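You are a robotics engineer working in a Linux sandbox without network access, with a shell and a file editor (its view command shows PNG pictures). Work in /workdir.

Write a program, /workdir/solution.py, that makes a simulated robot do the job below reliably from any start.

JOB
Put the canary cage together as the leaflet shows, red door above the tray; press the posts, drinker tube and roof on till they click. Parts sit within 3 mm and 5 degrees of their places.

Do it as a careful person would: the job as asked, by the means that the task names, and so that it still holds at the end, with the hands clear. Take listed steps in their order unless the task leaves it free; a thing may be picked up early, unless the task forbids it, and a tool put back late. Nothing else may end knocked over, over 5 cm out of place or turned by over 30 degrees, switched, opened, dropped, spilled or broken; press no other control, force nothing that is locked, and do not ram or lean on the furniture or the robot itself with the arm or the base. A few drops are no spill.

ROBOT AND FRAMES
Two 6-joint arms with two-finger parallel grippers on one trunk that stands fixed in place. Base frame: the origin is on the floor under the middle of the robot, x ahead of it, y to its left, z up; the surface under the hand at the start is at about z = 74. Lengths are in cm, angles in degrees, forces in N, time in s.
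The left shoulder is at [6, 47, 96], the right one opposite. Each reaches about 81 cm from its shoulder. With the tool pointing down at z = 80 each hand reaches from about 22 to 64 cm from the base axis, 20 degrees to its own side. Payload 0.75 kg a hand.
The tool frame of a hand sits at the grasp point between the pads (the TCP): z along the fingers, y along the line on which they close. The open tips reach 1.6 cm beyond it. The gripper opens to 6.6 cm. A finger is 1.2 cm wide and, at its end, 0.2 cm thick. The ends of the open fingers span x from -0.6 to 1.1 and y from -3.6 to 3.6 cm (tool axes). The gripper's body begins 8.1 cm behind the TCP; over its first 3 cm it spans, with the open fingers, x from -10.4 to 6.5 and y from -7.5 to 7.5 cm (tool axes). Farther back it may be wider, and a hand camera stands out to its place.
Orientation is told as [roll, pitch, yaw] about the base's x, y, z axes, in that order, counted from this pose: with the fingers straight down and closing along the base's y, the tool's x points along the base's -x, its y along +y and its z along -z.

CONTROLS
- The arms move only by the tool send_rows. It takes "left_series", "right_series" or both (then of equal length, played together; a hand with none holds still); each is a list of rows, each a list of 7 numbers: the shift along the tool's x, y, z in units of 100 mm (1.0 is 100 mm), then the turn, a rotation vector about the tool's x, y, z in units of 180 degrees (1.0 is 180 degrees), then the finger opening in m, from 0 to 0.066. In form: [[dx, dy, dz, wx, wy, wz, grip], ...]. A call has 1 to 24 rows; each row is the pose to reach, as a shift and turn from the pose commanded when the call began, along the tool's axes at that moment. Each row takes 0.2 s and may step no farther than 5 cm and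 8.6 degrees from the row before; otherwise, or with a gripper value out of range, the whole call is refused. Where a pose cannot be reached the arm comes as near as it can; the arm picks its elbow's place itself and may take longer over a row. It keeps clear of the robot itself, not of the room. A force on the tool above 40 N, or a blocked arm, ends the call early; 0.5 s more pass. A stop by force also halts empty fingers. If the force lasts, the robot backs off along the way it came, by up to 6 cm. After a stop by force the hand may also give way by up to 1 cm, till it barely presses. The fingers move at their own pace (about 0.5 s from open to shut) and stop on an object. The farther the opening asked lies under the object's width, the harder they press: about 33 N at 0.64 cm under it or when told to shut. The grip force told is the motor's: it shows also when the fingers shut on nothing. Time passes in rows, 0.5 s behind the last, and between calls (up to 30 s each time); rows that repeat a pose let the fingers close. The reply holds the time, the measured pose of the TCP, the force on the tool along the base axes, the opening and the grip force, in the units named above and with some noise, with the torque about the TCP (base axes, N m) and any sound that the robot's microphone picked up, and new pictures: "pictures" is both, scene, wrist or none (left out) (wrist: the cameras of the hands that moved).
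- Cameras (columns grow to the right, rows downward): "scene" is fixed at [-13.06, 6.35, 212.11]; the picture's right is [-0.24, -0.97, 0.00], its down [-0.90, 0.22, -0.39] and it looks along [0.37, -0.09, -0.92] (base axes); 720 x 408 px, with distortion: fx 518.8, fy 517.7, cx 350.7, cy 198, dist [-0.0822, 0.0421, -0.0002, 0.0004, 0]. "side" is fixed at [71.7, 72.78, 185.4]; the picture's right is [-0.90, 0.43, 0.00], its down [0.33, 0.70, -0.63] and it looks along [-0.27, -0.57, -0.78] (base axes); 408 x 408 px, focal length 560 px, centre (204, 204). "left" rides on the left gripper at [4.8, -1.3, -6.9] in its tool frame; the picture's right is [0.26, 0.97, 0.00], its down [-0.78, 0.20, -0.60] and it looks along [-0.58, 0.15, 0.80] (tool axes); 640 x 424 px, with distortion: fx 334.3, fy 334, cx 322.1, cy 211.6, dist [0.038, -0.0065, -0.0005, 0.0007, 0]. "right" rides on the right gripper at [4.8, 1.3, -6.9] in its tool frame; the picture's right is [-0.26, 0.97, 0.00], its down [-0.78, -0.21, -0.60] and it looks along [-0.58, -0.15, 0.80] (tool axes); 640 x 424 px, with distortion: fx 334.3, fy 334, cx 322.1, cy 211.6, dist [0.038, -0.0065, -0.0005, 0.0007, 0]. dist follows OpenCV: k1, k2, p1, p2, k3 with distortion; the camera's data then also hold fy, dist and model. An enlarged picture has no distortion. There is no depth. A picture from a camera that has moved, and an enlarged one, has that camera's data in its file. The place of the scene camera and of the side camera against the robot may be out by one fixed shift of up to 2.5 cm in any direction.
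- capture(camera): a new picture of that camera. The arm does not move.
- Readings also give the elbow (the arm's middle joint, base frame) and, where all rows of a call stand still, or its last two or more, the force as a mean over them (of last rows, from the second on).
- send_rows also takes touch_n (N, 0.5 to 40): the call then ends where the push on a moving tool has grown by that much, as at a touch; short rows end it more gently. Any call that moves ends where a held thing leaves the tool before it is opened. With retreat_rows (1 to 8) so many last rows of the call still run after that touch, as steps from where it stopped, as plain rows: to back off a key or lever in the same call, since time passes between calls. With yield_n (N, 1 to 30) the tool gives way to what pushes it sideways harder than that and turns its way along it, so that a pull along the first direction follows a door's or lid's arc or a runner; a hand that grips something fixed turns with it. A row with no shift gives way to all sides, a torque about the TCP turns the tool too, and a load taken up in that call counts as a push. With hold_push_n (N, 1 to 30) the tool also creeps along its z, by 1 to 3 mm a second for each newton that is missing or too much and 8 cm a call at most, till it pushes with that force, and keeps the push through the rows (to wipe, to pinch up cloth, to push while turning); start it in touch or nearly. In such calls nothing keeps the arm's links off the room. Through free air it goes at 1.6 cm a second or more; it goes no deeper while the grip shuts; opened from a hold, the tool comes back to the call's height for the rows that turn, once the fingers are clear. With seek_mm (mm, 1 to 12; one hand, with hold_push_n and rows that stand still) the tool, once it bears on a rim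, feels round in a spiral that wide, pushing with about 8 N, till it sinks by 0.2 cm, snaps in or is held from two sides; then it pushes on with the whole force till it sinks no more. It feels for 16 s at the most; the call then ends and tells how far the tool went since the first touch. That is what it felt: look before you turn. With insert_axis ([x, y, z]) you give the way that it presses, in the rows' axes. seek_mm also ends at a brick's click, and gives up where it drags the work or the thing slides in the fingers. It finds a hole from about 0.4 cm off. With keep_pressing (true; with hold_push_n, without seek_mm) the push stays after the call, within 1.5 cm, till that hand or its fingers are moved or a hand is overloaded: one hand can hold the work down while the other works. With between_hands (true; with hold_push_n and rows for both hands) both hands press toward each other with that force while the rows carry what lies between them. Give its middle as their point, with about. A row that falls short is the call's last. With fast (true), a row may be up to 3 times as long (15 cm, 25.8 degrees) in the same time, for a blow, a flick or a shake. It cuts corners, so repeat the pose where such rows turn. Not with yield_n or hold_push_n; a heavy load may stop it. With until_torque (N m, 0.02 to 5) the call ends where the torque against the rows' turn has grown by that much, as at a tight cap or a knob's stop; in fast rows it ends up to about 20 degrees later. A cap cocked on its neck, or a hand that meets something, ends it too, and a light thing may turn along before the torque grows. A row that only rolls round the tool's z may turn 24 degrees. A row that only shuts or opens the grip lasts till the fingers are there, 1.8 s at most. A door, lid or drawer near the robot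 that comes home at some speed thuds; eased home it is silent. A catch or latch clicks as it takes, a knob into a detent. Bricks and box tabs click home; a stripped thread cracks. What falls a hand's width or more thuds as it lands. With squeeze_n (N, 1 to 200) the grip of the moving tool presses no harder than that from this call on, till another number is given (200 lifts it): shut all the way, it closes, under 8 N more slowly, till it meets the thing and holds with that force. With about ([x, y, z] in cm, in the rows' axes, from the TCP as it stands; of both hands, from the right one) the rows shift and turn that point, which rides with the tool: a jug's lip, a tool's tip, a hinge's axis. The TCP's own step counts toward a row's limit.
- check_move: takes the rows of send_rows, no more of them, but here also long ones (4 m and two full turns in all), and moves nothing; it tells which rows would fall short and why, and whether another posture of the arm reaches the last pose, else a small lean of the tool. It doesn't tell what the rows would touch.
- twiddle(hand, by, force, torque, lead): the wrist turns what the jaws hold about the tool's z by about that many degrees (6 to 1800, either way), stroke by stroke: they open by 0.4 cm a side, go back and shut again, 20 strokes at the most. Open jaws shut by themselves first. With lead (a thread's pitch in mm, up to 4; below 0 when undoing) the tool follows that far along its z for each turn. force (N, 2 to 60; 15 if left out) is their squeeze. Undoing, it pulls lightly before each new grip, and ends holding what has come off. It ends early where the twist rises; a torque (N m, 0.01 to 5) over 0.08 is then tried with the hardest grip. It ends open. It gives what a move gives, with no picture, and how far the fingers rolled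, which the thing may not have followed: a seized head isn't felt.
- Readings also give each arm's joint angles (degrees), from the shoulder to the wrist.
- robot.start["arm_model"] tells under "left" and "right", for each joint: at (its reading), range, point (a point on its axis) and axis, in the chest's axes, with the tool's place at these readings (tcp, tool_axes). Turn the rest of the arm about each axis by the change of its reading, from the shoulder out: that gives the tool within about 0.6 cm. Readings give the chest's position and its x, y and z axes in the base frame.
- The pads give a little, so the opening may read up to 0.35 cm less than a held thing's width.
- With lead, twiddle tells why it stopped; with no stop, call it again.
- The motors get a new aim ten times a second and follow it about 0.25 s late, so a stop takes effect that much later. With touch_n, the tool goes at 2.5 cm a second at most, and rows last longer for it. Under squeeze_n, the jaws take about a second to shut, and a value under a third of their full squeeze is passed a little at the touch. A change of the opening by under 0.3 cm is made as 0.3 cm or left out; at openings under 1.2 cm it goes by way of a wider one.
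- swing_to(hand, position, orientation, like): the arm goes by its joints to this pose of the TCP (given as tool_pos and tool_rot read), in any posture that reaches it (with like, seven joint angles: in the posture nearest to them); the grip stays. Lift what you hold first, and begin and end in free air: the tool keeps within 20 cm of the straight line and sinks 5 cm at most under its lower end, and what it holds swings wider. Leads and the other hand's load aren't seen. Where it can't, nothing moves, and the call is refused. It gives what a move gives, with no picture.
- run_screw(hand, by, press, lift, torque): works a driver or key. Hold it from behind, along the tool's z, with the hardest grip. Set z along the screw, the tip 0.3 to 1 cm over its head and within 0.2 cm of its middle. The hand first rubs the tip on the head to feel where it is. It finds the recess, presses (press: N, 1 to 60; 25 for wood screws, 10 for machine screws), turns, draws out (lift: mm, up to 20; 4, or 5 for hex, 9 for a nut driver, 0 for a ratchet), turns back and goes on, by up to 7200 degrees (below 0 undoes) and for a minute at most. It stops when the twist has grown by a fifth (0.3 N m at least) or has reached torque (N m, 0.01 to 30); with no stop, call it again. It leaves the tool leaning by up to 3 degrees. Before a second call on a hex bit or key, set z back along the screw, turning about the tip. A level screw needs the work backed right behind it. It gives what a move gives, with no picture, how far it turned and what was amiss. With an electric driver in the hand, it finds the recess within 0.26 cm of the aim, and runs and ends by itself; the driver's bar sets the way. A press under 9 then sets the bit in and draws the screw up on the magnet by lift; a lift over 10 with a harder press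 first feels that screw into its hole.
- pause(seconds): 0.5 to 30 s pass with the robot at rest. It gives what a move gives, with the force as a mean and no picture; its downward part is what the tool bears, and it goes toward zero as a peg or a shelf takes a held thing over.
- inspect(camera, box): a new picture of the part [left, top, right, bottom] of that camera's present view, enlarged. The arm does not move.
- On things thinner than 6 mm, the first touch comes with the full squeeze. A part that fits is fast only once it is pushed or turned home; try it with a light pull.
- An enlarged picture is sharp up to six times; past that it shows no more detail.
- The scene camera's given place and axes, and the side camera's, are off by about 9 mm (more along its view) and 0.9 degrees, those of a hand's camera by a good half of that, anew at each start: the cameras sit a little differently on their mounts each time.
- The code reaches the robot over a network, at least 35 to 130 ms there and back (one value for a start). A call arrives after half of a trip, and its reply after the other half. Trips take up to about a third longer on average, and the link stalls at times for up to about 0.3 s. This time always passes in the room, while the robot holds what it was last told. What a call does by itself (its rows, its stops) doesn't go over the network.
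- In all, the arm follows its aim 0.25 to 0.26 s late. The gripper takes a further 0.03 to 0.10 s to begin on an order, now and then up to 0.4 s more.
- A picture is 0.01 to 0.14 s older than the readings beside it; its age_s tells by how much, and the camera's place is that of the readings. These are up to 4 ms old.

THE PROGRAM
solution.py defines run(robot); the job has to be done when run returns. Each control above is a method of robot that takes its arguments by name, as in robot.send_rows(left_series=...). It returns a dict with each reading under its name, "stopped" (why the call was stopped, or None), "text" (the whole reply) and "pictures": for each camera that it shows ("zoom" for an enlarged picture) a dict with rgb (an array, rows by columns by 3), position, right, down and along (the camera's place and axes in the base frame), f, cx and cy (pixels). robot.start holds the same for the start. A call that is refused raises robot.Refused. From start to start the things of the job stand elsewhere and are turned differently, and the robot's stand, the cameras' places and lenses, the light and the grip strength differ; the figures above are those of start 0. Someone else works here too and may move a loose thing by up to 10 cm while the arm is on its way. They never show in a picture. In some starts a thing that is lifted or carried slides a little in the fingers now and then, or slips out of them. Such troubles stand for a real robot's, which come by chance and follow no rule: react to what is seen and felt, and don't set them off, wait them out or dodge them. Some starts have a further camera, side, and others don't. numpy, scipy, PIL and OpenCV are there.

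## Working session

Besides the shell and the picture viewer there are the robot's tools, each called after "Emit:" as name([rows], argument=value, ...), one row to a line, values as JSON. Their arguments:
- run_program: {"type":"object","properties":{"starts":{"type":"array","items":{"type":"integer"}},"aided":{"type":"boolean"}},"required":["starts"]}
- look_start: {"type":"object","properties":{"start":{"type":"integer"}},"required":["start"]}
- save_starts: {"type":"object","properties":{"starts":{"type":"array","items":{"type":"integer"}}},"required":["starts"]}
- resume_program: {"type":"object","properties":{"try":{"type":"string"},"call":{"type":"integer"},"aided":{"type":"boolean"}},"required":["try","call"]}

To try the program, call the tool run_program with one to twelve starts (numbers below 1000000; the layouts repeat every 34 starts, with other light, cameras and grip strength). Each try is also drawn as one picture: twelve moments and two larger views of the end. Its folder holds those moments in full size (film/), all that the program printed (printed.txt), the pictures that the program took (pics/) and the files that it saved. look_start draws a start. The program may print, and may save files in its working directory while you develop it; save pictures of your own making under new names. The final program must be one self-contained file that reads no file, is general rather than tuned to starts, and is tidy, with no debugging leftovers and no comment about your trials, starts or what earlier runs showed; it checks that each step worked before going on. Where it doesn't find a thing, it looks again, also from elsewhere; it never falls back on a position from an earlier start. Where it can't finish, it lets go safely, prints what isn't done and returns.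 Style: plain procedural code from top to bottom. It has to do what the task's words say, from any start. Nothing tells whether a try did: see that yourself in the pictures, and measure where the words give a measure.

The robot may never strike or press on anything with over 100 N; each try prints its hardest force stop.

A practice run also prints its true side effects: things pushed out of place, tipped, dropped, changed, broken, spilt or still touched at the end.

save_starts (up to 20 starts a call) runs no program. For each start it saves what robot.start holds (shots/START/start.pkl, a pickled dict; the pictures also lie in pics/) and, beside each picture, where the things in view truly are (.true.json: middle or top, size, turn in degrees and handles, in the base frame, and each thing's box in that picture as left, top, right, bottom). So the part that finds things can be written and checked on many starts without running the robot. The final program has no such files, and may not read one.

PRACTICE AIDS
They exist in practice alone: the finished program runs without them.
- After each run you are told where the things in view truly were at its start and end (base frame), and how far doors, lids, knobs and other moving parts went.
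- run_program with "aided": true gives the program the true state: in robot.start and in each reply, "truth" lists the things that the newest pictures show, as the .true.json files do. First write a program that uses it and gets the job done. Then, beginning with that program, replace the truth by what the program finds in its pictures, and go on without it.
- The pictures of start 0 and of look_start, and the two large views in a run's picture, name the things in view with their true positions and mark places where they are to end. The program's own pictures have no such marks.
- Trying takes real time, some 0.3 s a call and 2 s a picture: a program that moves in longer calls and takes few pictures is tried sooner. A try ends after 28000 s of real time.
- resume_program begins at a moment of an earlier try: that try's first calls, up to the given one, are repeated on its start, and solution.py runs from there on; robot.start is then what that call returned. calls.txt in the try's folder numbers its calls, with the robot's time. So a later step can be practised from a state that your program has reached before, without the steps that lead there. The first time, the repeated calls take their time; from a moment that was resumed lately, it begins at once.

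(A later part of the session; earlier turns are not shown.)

View /workdir/dev/o.png

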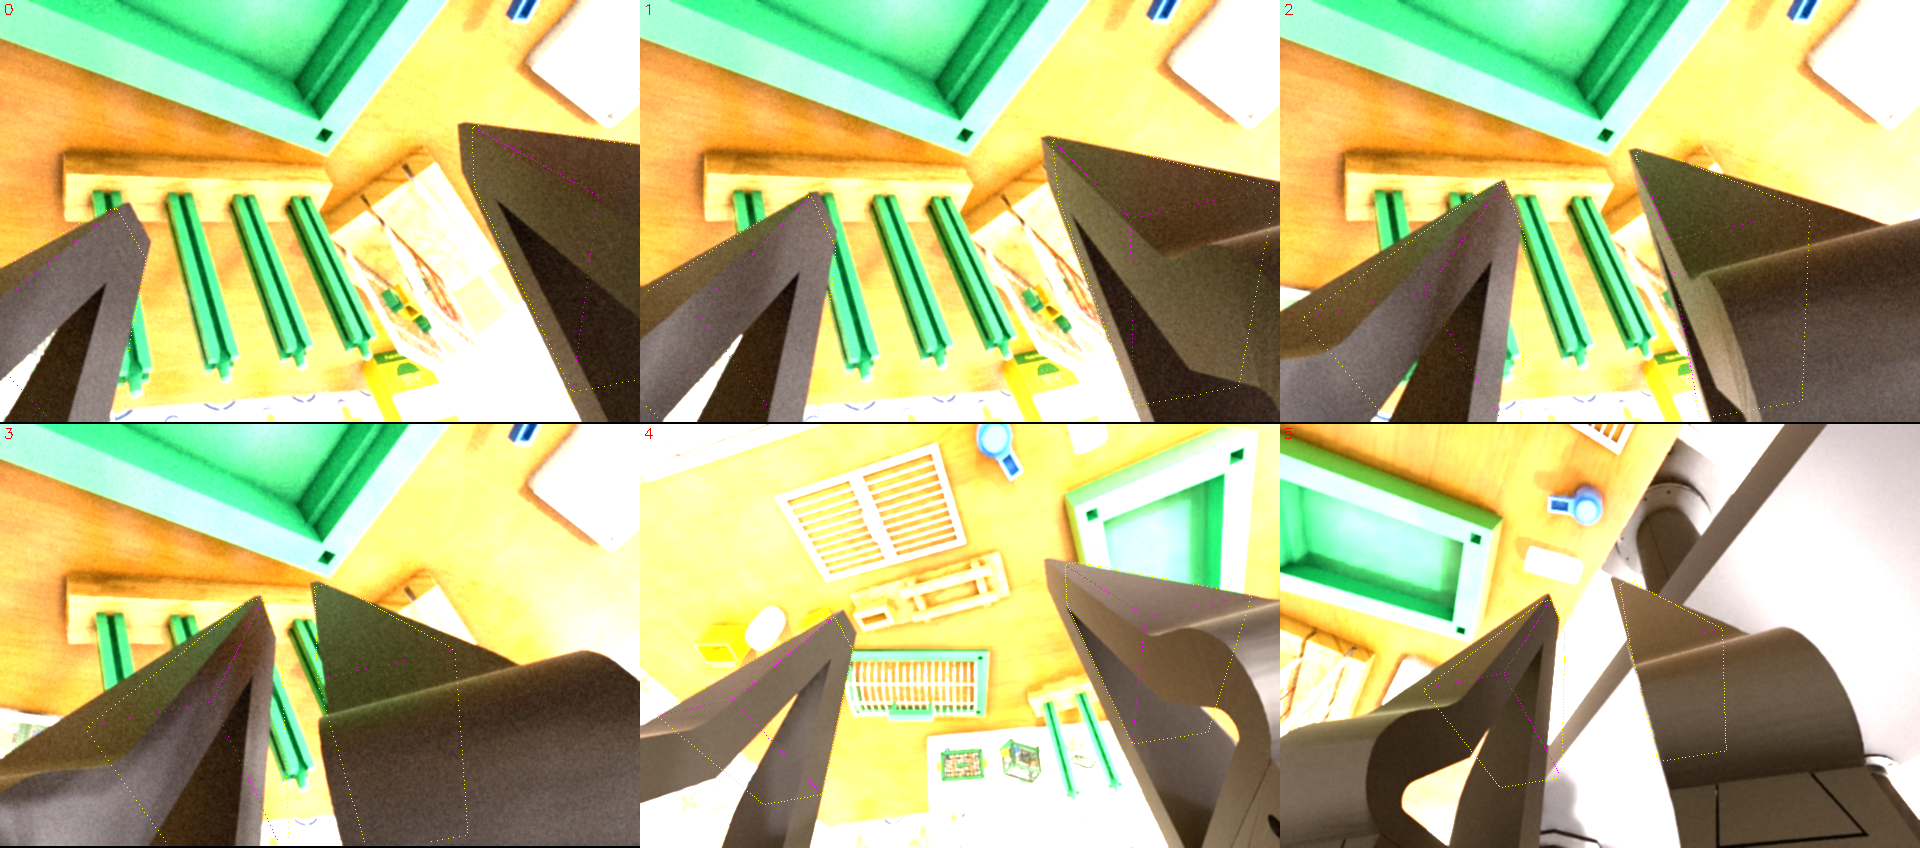

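```bash
cd /workdir; ls; ls dev dev/src runs; cat dev/src/a_geom.py dev/src/b_shapes.py
```

```text
dev
pics
runs
shots
solution.py
start0
dev:
__pycache__
armdata.pkl
dv.py
fd.pkl
kin0.py
lib0.py
m.py
mont.py
o.png
ortho.py
ortho0.png
ortho1.png
rot.py
scenes0.png
scenes1.png
scenes2.png
scenes3.png
scenes4.png
scenes5.png
src
t.py
t2.py

dev/src:
a_geom.py
b_shapes.py
c_vision.py

runs:
003_start1
004_start0
005_start1
006_start24
006_start7
007_start24
008_start4
import itertools

import cv2
import numpy as np
from numpy.linalg import inv, norm
from scipy.spatial import ConvexHull
from scipy.spatial.transform import Rotation


# ---------------------------------------------------------------- poses (cm, degrees)

def frame(rot=None, pos=(0, 0, 0)):
    pose = np.eye(4)
    if rot is not None:
        pose[:3, :3] = rot
    pose[:3, 3] = pos
    return pose


def shift(x=0.0, y=0.0, z=0.0):
    return frame(None, (x, y, z))


def turn(axis, degrees):
    c, s = np.cos(np.radians(degrees)), np.sin(np.radians(degrees))
    i, j = {"x": (1, 2), "y": (2, 0), "z": (0, 1)}[axis]
    pose = np.eye(4)
    pose[i, i], pose[i, j], pose[j, i], pose[j, j] = c, -s, s, c
    return pose


def twist(vector):
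    """Pose from a shift (cm) and a rotation vector (radians)."""
    return frame(Rotation.from_rotvec(vector[3:]).as_matrix(), vector[:3])


def untwist(pose):
    return np.r_[pose[:3, 3], Rotation.from_matrix(pose[:3, :3]).as_rotvec()]


def apply(pose, points):
    return np.asarray(points, float) @ pose[:3, :3].T + pose[:3, 3]


def skew(v):
    return np.array([[0, -v[2], v[1]], [v[2], 0, -v[0]], [-v[1], v[0], 0.0]])


def adjoint(pose):
    """Maps a small motion in the axes of pose to the same motion in its parent's axes."""
    rot = pose[:3, :3]
    return np.block([[rot, skew(pose[:3, 3]) @ rot], [np.zeros((3, 3)), rot]])


def gap(a, b):
    """Distance (cm) and angle (degrees) between two poses."""
    d = untwist(inv(a) @ b)
    return norm(d[:3]), np.degrees(norm(d[3:]))


def blend(a, b, part):
    return a @ twist(untwist(inv(a) @ b) * part)


def spread(cm, degrees):
    """Covariance of a pose, in its own axes."""
    return np.diag(np.r_[np.ones(3) * cm, np.radians(np.ones(3) * degrees)] ** 2)


def yaw_of(pose):
    return np.degrees(np.arctan2(pose[1, 0], pose[0, 0]))


def wrap(degrees, period=360):
    return (degrees + period / 2) % period - period / 2


# ---------------------------------------------------------------- shapes made of convex solids

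GREEN, WHITE, YELLOW, BLUE, PALE, WOOD, BLACK, RED = range(8)


def solid(points, colour):
    points = np.array(points, float)
    planes = []
    for plane in ConvexHull(points).equations:
        if not any(np.abs(plane - other).max() < 1e-6 for other in planes):
            planes.append(plane)
    return {"points": points, "planes": np.array(planes), "colour": colour}


def box(xs, ys, zs, colour):
    return solid(list(itertools.product(xs, ys, zs)), colour)


def rod(rings, colour, pose=np.eye(4), sides=16, aspect=1.0):
    """Round solid about the z axis of pose, through rings of (z, radius)."""
    angles = np.arange(sides) * 2 * np.pi / sides
    points = [(r * np.cos(a), aspect * r * np.sin(a), z) for z, r in rings for a in angles]
    return solid(apply(pose, points), colour)


def inside(shape, points):
    depth = points @ shape["planes"][:, :3].T + shape["planes"][:, 3]
    return np.maximum.reduceat(depth, shape["first"], axis=1) < 0


def make_shape(solids, step=0.25):
    """Joins solids, and lays points along those of their edges that can show in a picture."""
    shape = {"solids": solids,
             "planes": np.vstack([s["planes"] for s in solids]),
             "first": np.cumsum([0] + [len(s["planes"]) for s in solids[:-1]]),
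             "colours": np.array([s["colour"] for s in solids]),
             "corners": np.vstack([s["points"] for s in solids])}
    rows = []
    for s in solids:
        on = np.abs(s["points"] @ s["planes"][:, :3].T + s["planes"][:, 3]) < 1e-6
        shared = on.T.astype(int) @ on.astype(int)
        for a, b in zip(*np.nonzero(np.triu(shared, 1) >= 2)):
            na, nb = s["planes"][a, :3], s["planes"][b, :3]
            along = np.cross(na, nb) / norm(np.cross(na, nb))
            ends = s["points"][on[:, a] & on[:, b]]
            p, q = ends[np.argmin(ends @ along)], ends[np.argmax(ends @ along)]
            count = int(np.ceil(norm(q - p) / step))
            for k in range(count):
                rows.append(np.r_[p + (q - p) * (k + 0.5) / count, along, na, nb, s["colour"]])
    rows = np.array(rows)
    point, along, na, nb = rows[:, 0:3], rows[:, 3:6], rows[:, 6:9], rows[:, 9:12]
    probes = (np.cross(along, na) - 0.1 * na, np.cross(nb, along) - 0.1 * nb, na + nb)
    filled = []
    for probe in probes:
        hits = inside(shape, point + 0.01 * probe)
        filled.append((hits & (shape["colours"] == rows[:, 12:13])).any(1))
    buried = np.sum(filled, axis=0)
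    keep = buried % 2 == 0
    shape.update(point=point[keep], along=along[keep], na=na[keep], nb=nb[keep], step=step,
                 colour=rows[keep, 12].astype(int), hollow=buried[keep] == 2)
    return shape


def cast(shape, origin, rays):
    """Where (as a multiple of each ray) the rays first meet the shape, and the colour there."""
    height = (shape["planes"][:, :3] @ origin + shape["planes"][:, 3]).astype("f4")
    slope = shape["planes"][:, :3].astype("f4") @ rays.T.astype("f4")
    slope[slope == 0] = 1e-12
    reach = -height[:, None] / slope
    enter = np.maximum.reduceat(np.where(slope < 0, reach, np.float32(0)), shape["first"])
    leave = np.minimum.reduceat(np.where(slope > 0, reach, np.float32(1e6)), shape["first"])
    enter[enter >= leave] = np.inf
    nearest = enter.argmin(0)
    reach = enter[nearest, np.arange(len(rays))]
    return reach, np.where(np.isfinite(reach), shape["colours"][nearest], -1)


# ---------------------------------------------------------------- the parts
# The cage's frame lies at the middle of the base's underside: x along it, the tray slot towards -y.

def base_shape():
    solids = [box((-11.4, 11.4), (-7.4, 7.4), (0.03, 0.3), GREEN), box((-9, 9), (5.2, 7.4), (0.3, 4.6), GREEN),
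              box((-9, 9), (-7.4, -5.2), (2.1, 4.6), GREEN)]
    for s in (-1, 1):
        solids += [box((8.42 * s, 11.4 * s), (-7.4, 7.4), (0.3, 2.6), GREEN),
                   box((9 * s, 9.48 * s), (-7.4, 7.4), (2.6, 4.6), GREEN),
                   box((10.52 * s, 11.4 * s), (-7.4, 7.4), (2.6, 4.6), GREEN)]
        solids += [box((9.48 * s, 10.52 * s), ys, (2.6, 4.6), GREEN) for ys in ((-7.4, -6.52), (-5.48, 5.48), (6.52, 7.4))]
    return make_shape(solids)


BASE = base_shape()
```

```bash
cd /workdir; cat dev/src/c_vision.py; cat dev/dv.py; cat dev/lib0.py; cat dev/kin0.py; cat dev/t.py
```

```text
# ---------------------------------------------------------------- pictures

def ramp(value, low, high):
    return np.clip((value - low) / (high - low), 0, 1)


def prepare(shot):
    """A picture with its camera's pose as told, and a map for each colour of the parts."""
    axes = np.array([shot["right"], shot["down"], shot["along"]]).T
    rgb = cv2.GaussianBlur(shot["rgb"].astype("f4"), (0, 0), 0.7)
    logs = np.log(rgb + 6)
    red, blue, light = logs[..., 0] - logs[..., 1], logs[..., 2] - logs[..., 1], rgb.max(2)
    tints = np.zeros((8,) + light.shape, "f4")
    tints[GREEN] = ramp(red, -0.12, -0.4) * ramp(blue, 0.1, -0.05)
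    tints[WHITE] = ramp(blue, -0.45, -0.25) * ramp(np.abs(red), 0.3, 0.18) * ramp(light, 45, 80)
    tints[YELLOW] = ramp(blue + 2.2 * red, -0.15, -0.45) * ramp(red, -0.15, 0) * ramp(red, 0.36, 0.26)
    tints[BLUE] = ramp(blue - red, 0.25, 0.6) * ramp(blue, 0, 0.15)
    tints[PALE] = ramp(blue - red, 0.0, 0.2) * ramp(blue, -0.12, 0) * ramp(light, 45, 80)
    tints[WOOD] = ramp(red, 0.1, 0.2) * ramp(blue, -0.25, -0.4) * ramp(light, 45, 80)
    tints[BLACK] = ramp(light, 75, 45) * ramp(rgb.max(2) - rgb.min(2), 28, 16)
    tints[RED] = ramp(red, 0.6, 0.85)
    return {"pose": frame(Rotation.from_matrix(axes).as_matrix(), shot["position"]), "rgb": rgb, "tints": tints,
            "f": np.array([shot["f"], shot.get("fy", shot["f"])]), "c": np.array([shot["cx"], shot["cy"]]) - 0.5,
            "dist": np.array(shot.get("dist", np.zeros(5)), float), "size": np.array(light.shape[::-1])}


def project(pic, points):
    """Pixels of points that are given in the camera's axes."""
    depth = np.maximum(points[..., 2], 1e-3)
    x, y = np.clip(points[..., 0] / depth, -1.6, 1.6), np.clip(points[..., 1] / depth, -1.6, 1.6)
    k1, k2, p1, p2, _ = pic["dist"]
    r = x * x + y * y
    grow = 1 + k1 * r + k2 * r * r
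    bent = x * grow + 2 * p1 * x * y + p2 * (r + 2 * x * x), y * grow + p1 * (r + 2 * y * y) + 2 * p2 * x * y
    return np.stack(bent, -1) * pic["f"] + pic["c"]


def rays_of(pic, pixels):
    matrix = np.array([[pic["f"][0], 0, pic["c"][0]], [0, pic["f"][1], pic["c"][1]], [0, 0, 1]])
    flat = cv2.undistortPoints(np.array(pixels, float).reshape(-1, 1, 2), matrix, pic["dist"]).reshape(-1, 2)
    return np.c_[flat, np.ones(len(flat))]


def sample(image, pixels):
    pixels = pixels.astype("f4")
    return cv2.remap(image, pixels[..., 0], pixels[..., 1], cv2.INTER_LINEAR, borderMode=cv2.BORDER_REPLICATE)


def first_hit(bodies, rays):
    """Nearest meeting of a camera's rays with bodies, each a shape and its pose in the camera's axes."""
    reach, colour = np.full(len(rays), np.inf), np.full(len(rays), -1)
    for shape, pose in bodies:
        local = rays @ pose[:3, :3]
        origin = -pose[:3, 3] @ pose[:3, :3]
        with np.errstate(divide="ignore", invalid="ignore"):
            ends = (np.array([shape["corners"].min(0), shape["corners"].max(0)])[:, None] - origin) / local
        near = np.nonzero(np.maximum(ends.min(0).max(1), 0) <= ends.max(0).min(1))[0]
        if len(near):
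            r, c = cast(shape, origin, local[near])
            closer = r < reach[near]
            reach[near[closer]], colour[near[closer]] = r[closer], c[closer]
    return reach, colour


def edge_marks(pic, shape, pose, others=(), most=450):
    """The shape's edge points that the camera sees, with the colour expected on either side of each."""
    point = apply(pose, shape["point"])
    facing_a = np.sum(shape["na"] @ pose[:3, :3].T * point, 1) < 0
    facing_b = np.sum(shape["nb"] @ pose[:3, :3].T * point, 1) < 0
    sharp = np.sum(shape["na"] * shape["nb"], 1) < 0.8
    pixel = project(pic, point)
    shown = (facing_a != facing_b) | (sharp & (facing_a | shape["hollow"]))
    shown &= (point[:, 2] > 1) & (pixel > 4).all(1) & (pixel < pic["size"] - 5).all(1)
    index = np.nonzero(shown)[0]
    run = project(pic, point[index] + 0.01 * shape["along"][index] @ pose[:3, :3].T) - pixel[index]
    length = norm(run, axis=1) * 100 * shape["step"] + 1e-9
    spacing = max(2.5, length.sum() / (2 * most))
    take = np.diff(np.floor(np.r_[0, np.cumsum(length)] / spacing)) > 0
    index, run = index[take], run[take]
    normal = np.c_[-run[:, 1], run[:, 0]] / (norm(run, axis=1)[:, None] + 1e-12)
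    point, count = point[index], len(index)
    aside = np.c_[normal * 2 / pic["f"], np.zeros(count)] * point[:, 2:]
    rays = np.vstack([point, point - aside, point + aside])
    reach, colour = first_hit([(shape, pose), *others], rays)
    reach, colour = reach.reshape(3, count), colour.reshape(3, count)
    own = shape["colour"][index]
    slack = 1 - 0.03 / point[:, 2]
    clear = (reach[0] > slack) & (reach[1:] > 1 - 0.6 / point[:, 2]).all(0) & (colour[1:] == own).any(0)
    clear &= ~((colour[1:] == BLACK).any(0) & (own != BLACK))
    return {"index": index[clear], "point": shape["point"][index[clear]], "normal": normal[clear],
            "own": own[clear], "same": (colour[1:] == own).T[clear]}


def slopes(pic, pose, marks):
    """Pixels of the marks, and how far each moves across its edge for a small motion of the shape."""
    point = apply(pose, marks["point"])
    x, y, z = point.T
    nx, ny = (marks["normal"] * pic["f"]).T
    push = np.c_[nx / z, ny / z, -(nx * x + ny * y) / z ** 2] @ pose[:3, :3]
    return project(pic, point), np.c_[push, np.cross(marks["point"], push)]


def tint_at(pic, own, pixels):
    value = np.zeros(pixels.shape[:2], "f4")
    for colour in np.unique(own):
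        value[own == colour] = sample(pic["tints"][colour], pixels[own == colour])
    return value


def edge_finds(pic, marks, pixel, span):
    """Along each mark's normal: where edges lie (pixels from the mark) and how well each suits it."""
    steps = np.arange(-span - 3, span + 4.0)
    line = pixel[:, None] + steps[:, None] * marks["normal"][:, None]
    tangent = (marks["normal"][:, ::-1] * [1, -1])[:, None]
    rgb = sum(sample(pic["rgb"], line + k * tangent) for k in (-1.5, 0, 1.5)) / 3
    tint = tint_at(pic, marks["own"], line)
    change = norm(rgb[:, 2:] - rgb[:, :-2], axis=2)
    before, here, after = change[:, 1:-3], change[:, 2:-2], change[:, 3:-1]
    contrast = here / (norm(rgb[:, 3:-3], axis=2) + 40)
    suit = contrast ** 2 / (contrast ** 2 + 0.045 ** 2) * ((here >= before) & (here > after))
    for side, seen in enumerate(((tint[:, :-6] + tint[:, 1:-5]) / 2, (tint[:, 6:] + tint[:, 5:-1]) / 2)):
        suit *= np.where(marks["same"][:, side:side + 1], 0.02 + 0.98 * seen, 1 - 0.8 * seen)
    nudge = 0.5 * (before - after) / np.minimum(before - 2 * here + after, -1e-6)
    return steps[3:-3] + np.clip(nudge, -0.5, 0.5), suit


def refine(views, pose, prior, cov, spans=(7, 4, 3)):
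    """Fits one pose to the edges in some views, each (picture, camera pose, shape, other bodies).

    Gives the pose, the information that the pictures hold on it, and the share of edges found."""
    weight = inv(cov)
    info, share, total = np.zeros((6, 6)), 0.0, 0
    for span in spans:
        parts = []
        for pic, camera, shape, others in views:
            back = inv(camera)
            marks = edge_marks(pic, shape, back @ pose, [(s, back @ p) for s, p in others])
            if len(marks["own"]):
                pixel, slope = slopes(pic, back @ pose, marks)
                parts.append((slope, *edge_finds(pic, marks, pixel, span)))
        if not parts:
            return pose, np.zeros((6, 6)), 0.0, 0
        slope, where, suit = (np.concatenate(p) for p in zip(*parts))
        total = len(slope)
        trust = min(1.0, 60 / total) / 0.5 ** 2
        off, move = untwist(inv(prior) @ pose), np.zeros(6)
        for width in np.geomspace(span / 2, max(0.7, span / 5), 8):
            miss = where - (slope @ move)[:, None]
            vote = suit * np.exp(-0.5 * (miss / width) ** 2)
            vote /= vote.sum(1, keepdims=True) + 0.15
            info = trust * (slope.T * vote.sum(1)) @ slope
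            move += np.linalg.solve(info + weight, trust * slope.T @ (vote * miss).sum(1) - weight @ (off + move))
        pose = pose @ twist(move)
        share = (suit * np.exp(-0.5 * (miss / 1.2) ** 2)).max(1).mean()
    return pose, info, share, total


def slide_search(pic, shape, pose, others, reach, count=3):
    """Poses, in the camera's axes, to which a slide across the picture brings the outline onto its colour."""
    marks = edge_marks(pic, shape, pose, others, most=200)
    rim = marks["same"][:, 0] != marks["same"][:, 1]
    if rim.sum() < 8:
        return [pose]
    point = apply(pose, marks["point"][rim])
    inward = marks["normal"][rim] * np.where(marks["same"][rim, :1], -1, 1)
    stride = max(1.5, reach / 22)
    steps = np.arange(-reach, reach + 0.1, stride)
    grid = np.stack(np.meshgrid(steps, steps), -1).reshape(-1, 2)
    pixel, own = project(pic, point)[:, None] + grid, marks["own"][rim]
    depth = (1.5 + stride / 2) * inward[:, None]
    score = (tint_at(pic, own, pixel + depth) - tint_at(pic, own, pixel - depth)).mean(0)
    score = cv2.GaussianBlur(score.reshape(len(steps), -1), (0, 0), 0.7)
    peaks = np.nonzero((score == cv2.dilate(score, np.ones((5, 5)))).ravel())[0]
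    middle = point.mean(0)
    poses = []
    for k in peaks[np.argsort(-score.ravel()[peaks])][:count]:
        ray = rays_of(pic, project(pic, middle) + grid[k])[0]
        axis = np.cross(middle / norm(middle), ray / norm(ray))
        poses.append(twist(np.r_[0, 0, 0, axis]) @ pose)
    return poses

"""dev helpers on top of the source parts"""
import sys,glob,pickle,json,time,os
sys.path.insert(0,'/workdir/dev')
for _f in sorted(glob.glob('/workdir/dev/src/[a-z]_*.py')):
    exec(compile(open(_f).read(),_f,'exec'),globals())
np.set_printoptions(precision=3,suppress=True,linewidth=170)
def overlay(pic,bodies,others=(),sc=1.0,crop=None,gain=1):
    im=np.clip(pic['rgb'][:,:,::-1]*gain,0,255).astype('u1').copy()
    if sc!=1: im=cv2.resize(im,None,fx=sc,fy=sc,interpolation=cv2.INTER_CUBIC)
    for k,(shape,pose) in enumerate(bodies):
        m=edge_marks(pic,shape,pose,list(others)+[b for j,b in enumerate(bodies) if j!=k],most=3000)
        px=(project(pic,apply(pose,m['point']))+.5)*sc
        for (u,v),s in zip(px,m['same']):
            cv2.circle(im,(int(u),int(v)),0 if sc<1.5 else 1,(255,0,255) if s.all() else (0,255,255) if shape['colours'][0] not in(YELLOW,WHITE) else (255,0,0),-1)
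    if crop is not None: im=im[int(crop[1]*sc):int(crop[3]*sc),int(crop[0]*sc):int(crop[2]*sc)]
    return im
def sheet(ims,cols,name='/workdir/dev/o.png',labels=None):
    H=max(i.shape[0] for i in ims);W=max(i.shape[1] for i in ims)
    ims=[cv2.copyMakeBorder(i,0,H-i.shape[0],0,W-i.shape[1],0) for i in ims]
    for k,i in enumerate(ims): cv2.putText(i,str(labels[k] if labels else k),(3,14),0,0.5,(0,0,255),1)
    while len(ims)%cols: ims.append(np.zeros_like(ims[0]))
    cv2.imwrite(name,np.vstack([np.hstack(ims[r:r+cols]) for r in range(0,len(ims),cols)]))
def truth_pose(t,z=None):
    return shift(t['centre'][0],t['centre'][1],t['foot_top_z'][0] if z is None else z)@turn('z',t['yaw'])
def fit_dims(build,dims,free,groups,spans=(4,3,3,2),cov=None,sig=0.3):
    """groups: list of [pose,[(pic,camera,extra dims,others)],optional prior pose]; fits free dims jointly with a pose for each group"""
    from scipy.spatial import cKDTree
    dims=dict(dims);d0=dict(dims)
    cov=spread(2,10) if cov is None else cov
    for span in spans:
        cache={}
        def get(extra):
            k=tuple(sorted(extra.items()))
            if k not in cache:
                sh=build({**dims,**extra});D=[]
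                for f in free:
                    a=build({**dims,**extra,f:dims[f]+0.002})
                    key=lambda s:np.c_[s['point'],s['na']*3,s['nb']*3]
                    key2=lambda s:np.c_[s['point'],s['nb']*3,s['na']*3]
                    tr=cKDTree(np.vstack([key(a),key2(a)]));dd,ii=tr.query(key(sh));ii%=len(a['point'])
                    d=(a['point'][ii]-sh['point']);d-=sh['along']*np.sum(d*sh['along'],1)[:,None];d[norm(d,axis=1)>0.02]=0
                    D.append(d/0.002)
                cache[k]=sh,D
            return cache[k]
        A=np.eye(len(free))/sig**2;b=np.array([d0[k]-dims[k] for k in free])/sig**2;shares=[]
        for g in groups:
            prior=g[2] if len(g)>2 else g[0]
            g[0],info,share,n=refine([(pic,cam,get(ex)[0],ot) for pic,cam,ex,ot in g[1]],g[0],prior,cov,spans=(span,))
            shares.append(share);Js=[];Gs=[];ws=[];rs=[]
            for pic,cam,ex,ot in g[1]:
                sh,D=get(ex);P=inv(cam)@g[0]
                m=edge_marks(pic,sh,P,[(s,inv(cam)@p) for s,p in ot],most=1000)
                if len(m['own'])==0: continue
                px,J=slopes(pic,P,m);where,suit=edge_finds(pic,m,px,span)
                vote=suit*np.exp(-.5*(where/(span/2))**2);vote/=vote.sum(1,keepdims=True)+.15
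                w=vote.sum(1);rs.append((vote*where).sum(1)/(w+1e-9));ws.append(w);Js.append(J)
                Gs.append(np.stack([np.sum(J[:,:3]*d[m['index']],1) for d in D],1))
            if not Js: continue
            J,G,w,r=map(np.concatenate,(Js,Gs,ws,rs));w=w*min(1,60/len(w))*4
            W=inv(cov);H=inv((J.T*w)@J+W);JG=(J.T*w)@G;Jr=(J.T*w)@r-W@untwist(inv(prior)@g[0])
            A+=(G.T*w)@G-JG.T@H@JG;b+=(G.T*w)@r-JG.T@H@Jr
        st=np.linalg.solve(A,b)
        for k,s in zip(free,st): dims[k]+=s
    print(' '.join(f'{k}={dims[k]:.3f}({s:.3f})' for k,s in zip(free,np.sqrt(np.diag(inv(A))))),'shares',np.round(shares,2))
    return dims
def tool_of(r,h): return frame(Rotation.from_euler('xyz',r[h+'_tool_rot'],degrees=True).as_matrix()@np.diag([-1.,1,-1]),r[h+'_tool_pos'])
import numpy as np, cv2, pickle, time
from scipy.spatial.transform import Rotation as Rot
DOWN=np.diag([-1.,1,-1])
def T_of(R,p):
    T=np.eye(4);T[:3,:3]=R;T[:3,3]=p;return T
def pose(p,rpy): return T_of(Rot.from_euler('xyz',rpy,degrees=True).as_matrix()@DOWN,p)
def rpy_of(T): return Rot.from_matrix(T[:3,:3]@DOWN).as_euler('xyz',degrees=True)
inv=np.linalg.inv
def cam_T(p):
    R=np.array([p['right'],p['down'],p['along']]).T
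    return T_of(Rot.from_matrix(R).as_matrix(),p['position'])
class X:
    def __init__(s,robot):
        s.r=robot; s.last=dict(robot.start); s.log=[]
        s.cmd={h:s.meas(h) for h in('left','right')}
        s.grip={h:min(0.066,s.last[h+'_gripper_width']/100+0.0001) for h in('left','right')}
        s.TC={h:inv(s.meas(h))@cam_T(robot.start['pictures'][h]) for h in('left','right') if h in robot.start.get('pictures',{})}
    def meas(s,h): return pose(s.last[h+'_tool_pos'],s.last[h+'_tool_rot'])
    def note(s,r):
        for k,v in r.items():
            if k!='pictures': s.last[k]=v
        return r
    def move(s,h,T,grip=None,step=3.0,turn=7,hold=1,**kw):
        if grip is not None: s.grip[h]=grip
        D=inv(s.cmd[h])@T
        d=D[:3,3]; w=Rot.from_matrix(D[:3,:3]).as_rotvec(degrees=True)
        n=int(max(1,np.ceil(np.linalg.norm(d)/step),np.ceil(np.linalg.norm(w)/turn)))
        if n+hold>24:
            mid=s.cmd[h]@T_of(Rot.from_rotvec(w/2,degrees=True).as_matrix(),d/2)
            s.move(h,mid,step=step,turn=turn,hold=0,**kw)
            return s.move(h,T,step=step,turn=turn,hold=hold,**kw)
        rows=[[*(d*min(k,n)/n/10),*(w*min(k,n)/n/180),s.grip[h]] for k in range(1,n+1+hold)]
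        rows=[[float(v) for v in r] for r in rows]
        r=s.note(s.r.send_rows(**{h+'_series':rows},**kw))
        s.cmd[h]=T.copy()
        E=inv(T)@s.meas(h)
        print(h,'to',T[:3,3].round(2),rpy_of(T).round(1),'err',(s.meas(h)[:3,3]-T[:3,3]).round(2),(rpy_of(s.meas(h))-rpy_of(T)).round(1),'F',r[h+'_ft_force'],'w',r[h+'_gripper_width'],r['stopped'] or '')
        if r['stopped']: s.cmd[h]=s.meas(h); print(r['text'])
        return r
    def shot(s,h,box=None,tag=''):
        r=s.r.capture(camera=h) if box is None else s.r.inspect(camera=h,box=[int(b) for b in box])
        p=list(r['pictures'].values())[0]
        s.log.append(dict(tag=tag,hand=h,pic=p,read={k:v for k,v in s.last.items() if k not in('pictures','text','arm_model')},truth=r.get('truth')))
        return p
    def save(s,name='log.pkl'): pickle.dump(dict(log=s.log,start=s.r.start),open(name,'wb'))
    def view(s,h,target,dist,rpy,px=(0,-0.3)):
        "tool pose with orientation rpy whose camera sees target at normalised picture place px"
        T=pose([0,0,0],rpy); C=T@s.TC[h]
        d=C[:3,:3]@np.array([px[0],px[1],1]); d/=np.linalg.norm(d)
        T[:3,3]=np.array(target)-dist*d-C[:3,3]
        return T
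def proj(p,P):
    q=(np.atleast_2d(P)-p['position'])@np.array([p['right'],p['down'],p['along']]).T
    return np.c_[p['cx']+p['f']*q[:,0]/q[:,2],p['cy']+p['f']*q[:,1]/q[:,2]]
import numpy as np
from lib0 import *
L1,L2,L3,OFF=np.hypot(30,6),30.0,20.0,np.degrees(np.arctan2(6,30))
def R_(ax,d): return Rot.from_euler(ax,d,degrees=True).as_matrix()
def fk(h,q):
    s=-1 if h=='left' else 1
    R=R_('z',s*q[0])@R_('y',q[1]); p=np.array([6,-47*s,96.])+R@[6,0,30]
    R=R@R_('y',q[2]); p=p+R@[0,0,30]
    R=R@R_('z',s*q[3])@R_('y',q[4])@R_('z',s*q[5]); p=p+R@[0,0,L3]
    return T_of(R,p)
LO=np.array([-175,-104,2,-175,-105,-175]);HI=np.array([175,70,178,175,126,175])
def ik(h,T,flip=False):
    s=-1 if h=='left' else 1
    w=T[:3,3]-L3*T[:3,2]-[6,-47*s,96.]
    d=np.linalg.norm(w)
    if d>L1+L2-1e-3: return None,d
    q1=np.degrees(np.arctan2(w[1],w[0])); r=np.hypot(w[0],w[1])
    bend=np.degrees(np.arccos((d*d-L1*L1-L2*L2)/(2*L1*L2)))
    up=np.degrees(np.arctan2(r,w[2])-np.arccos((L1*L1+d*d-L2*L2)/(2*L1*d)))
    q2=up-OFF;q3=bend+OFF
    a,b,c=Rot.from_matrix((R_('z',q1)@R_('y',q2+q3)).T@T[:3,:3]).as_euler('ZYZ',degrees=True)
    if flip: a,b,c=(a+360)%360-180,-b,(c+360)%360-180
    return np.array([s*q1,q2,q3,s*a,b,s*c]),d
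def q6(r,h): return np.delete(np.array(r[h+'_joint angles'],float),2)
import sys; sys.path.insert(0,'dev')
from dv import *
def fingers(d):
    S=[]
    for s in(-1,1):
        P=[(x,s*(d['w']/2+y),1.6) for x in(d['x0'],d['x1']) for y in(d['g0'],d['t0'])]
        P+=[(x,s*(d['w']/2+y),-2.5) for x in(d['xa'],d['xb']) for y in(d['g1'],d['t1'])]
        S.append(solid(P,BLACK))
    return make_shape(S,0.08)
d=dict(x0=-.55,x1=.6,g0=0,t0=.2,xa=-1.4,xb=2.0,g1=0,t1=1.4)
G=[]
for run,h,tag in(('007_start24','right','finger'),('008_start4','right','f')):
    L=pickle.load(open(f'runs/{run}/log.pkl','rb'))['log']
    F=[e for e in L if e['tag']==tag]
    V=[(prepare(e['pic']),np.eye(4),dict(w=round(e['read'][h+'_gripper_width'],2)),[]) for e in F]
    P=inv(V[0][0]['pose'])@tool_of(F[0]['read'],h)
    v=V[0];c=slide_search(v[0],fingers({**d,**v[2]}),P,[],40)[0]
    r=refine([(v[0],v[1],fingers({**d,**v[2]}),[]) for v in V],c,P,spread(.6,1),spans=(30,20,14,10,7))
    print(r[2:],untwist(inv(P)@r[0]))
    G.append([r[0],V,P])
d=fit_dims(fingers,d,['x0','x1','g0','t0','xa','xb','g1','t1'],G,spans=(12,8,6,4,3,3),cov=spread(.5,.6))
for g in G: print(untwist(inv(g[2])@g[0]))
sheet([overlay(g[1][k][0],[(fingers({**d,**g[1][k][2]}),g[0])],gain=2.5) for g,k in((G[0],1),(G[0],3),(G[0],5),(G[0],7),(G[1],0),(G[1],4))],3)
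pickle.dump(d,open('dev/fd.pkl','wb'))
```

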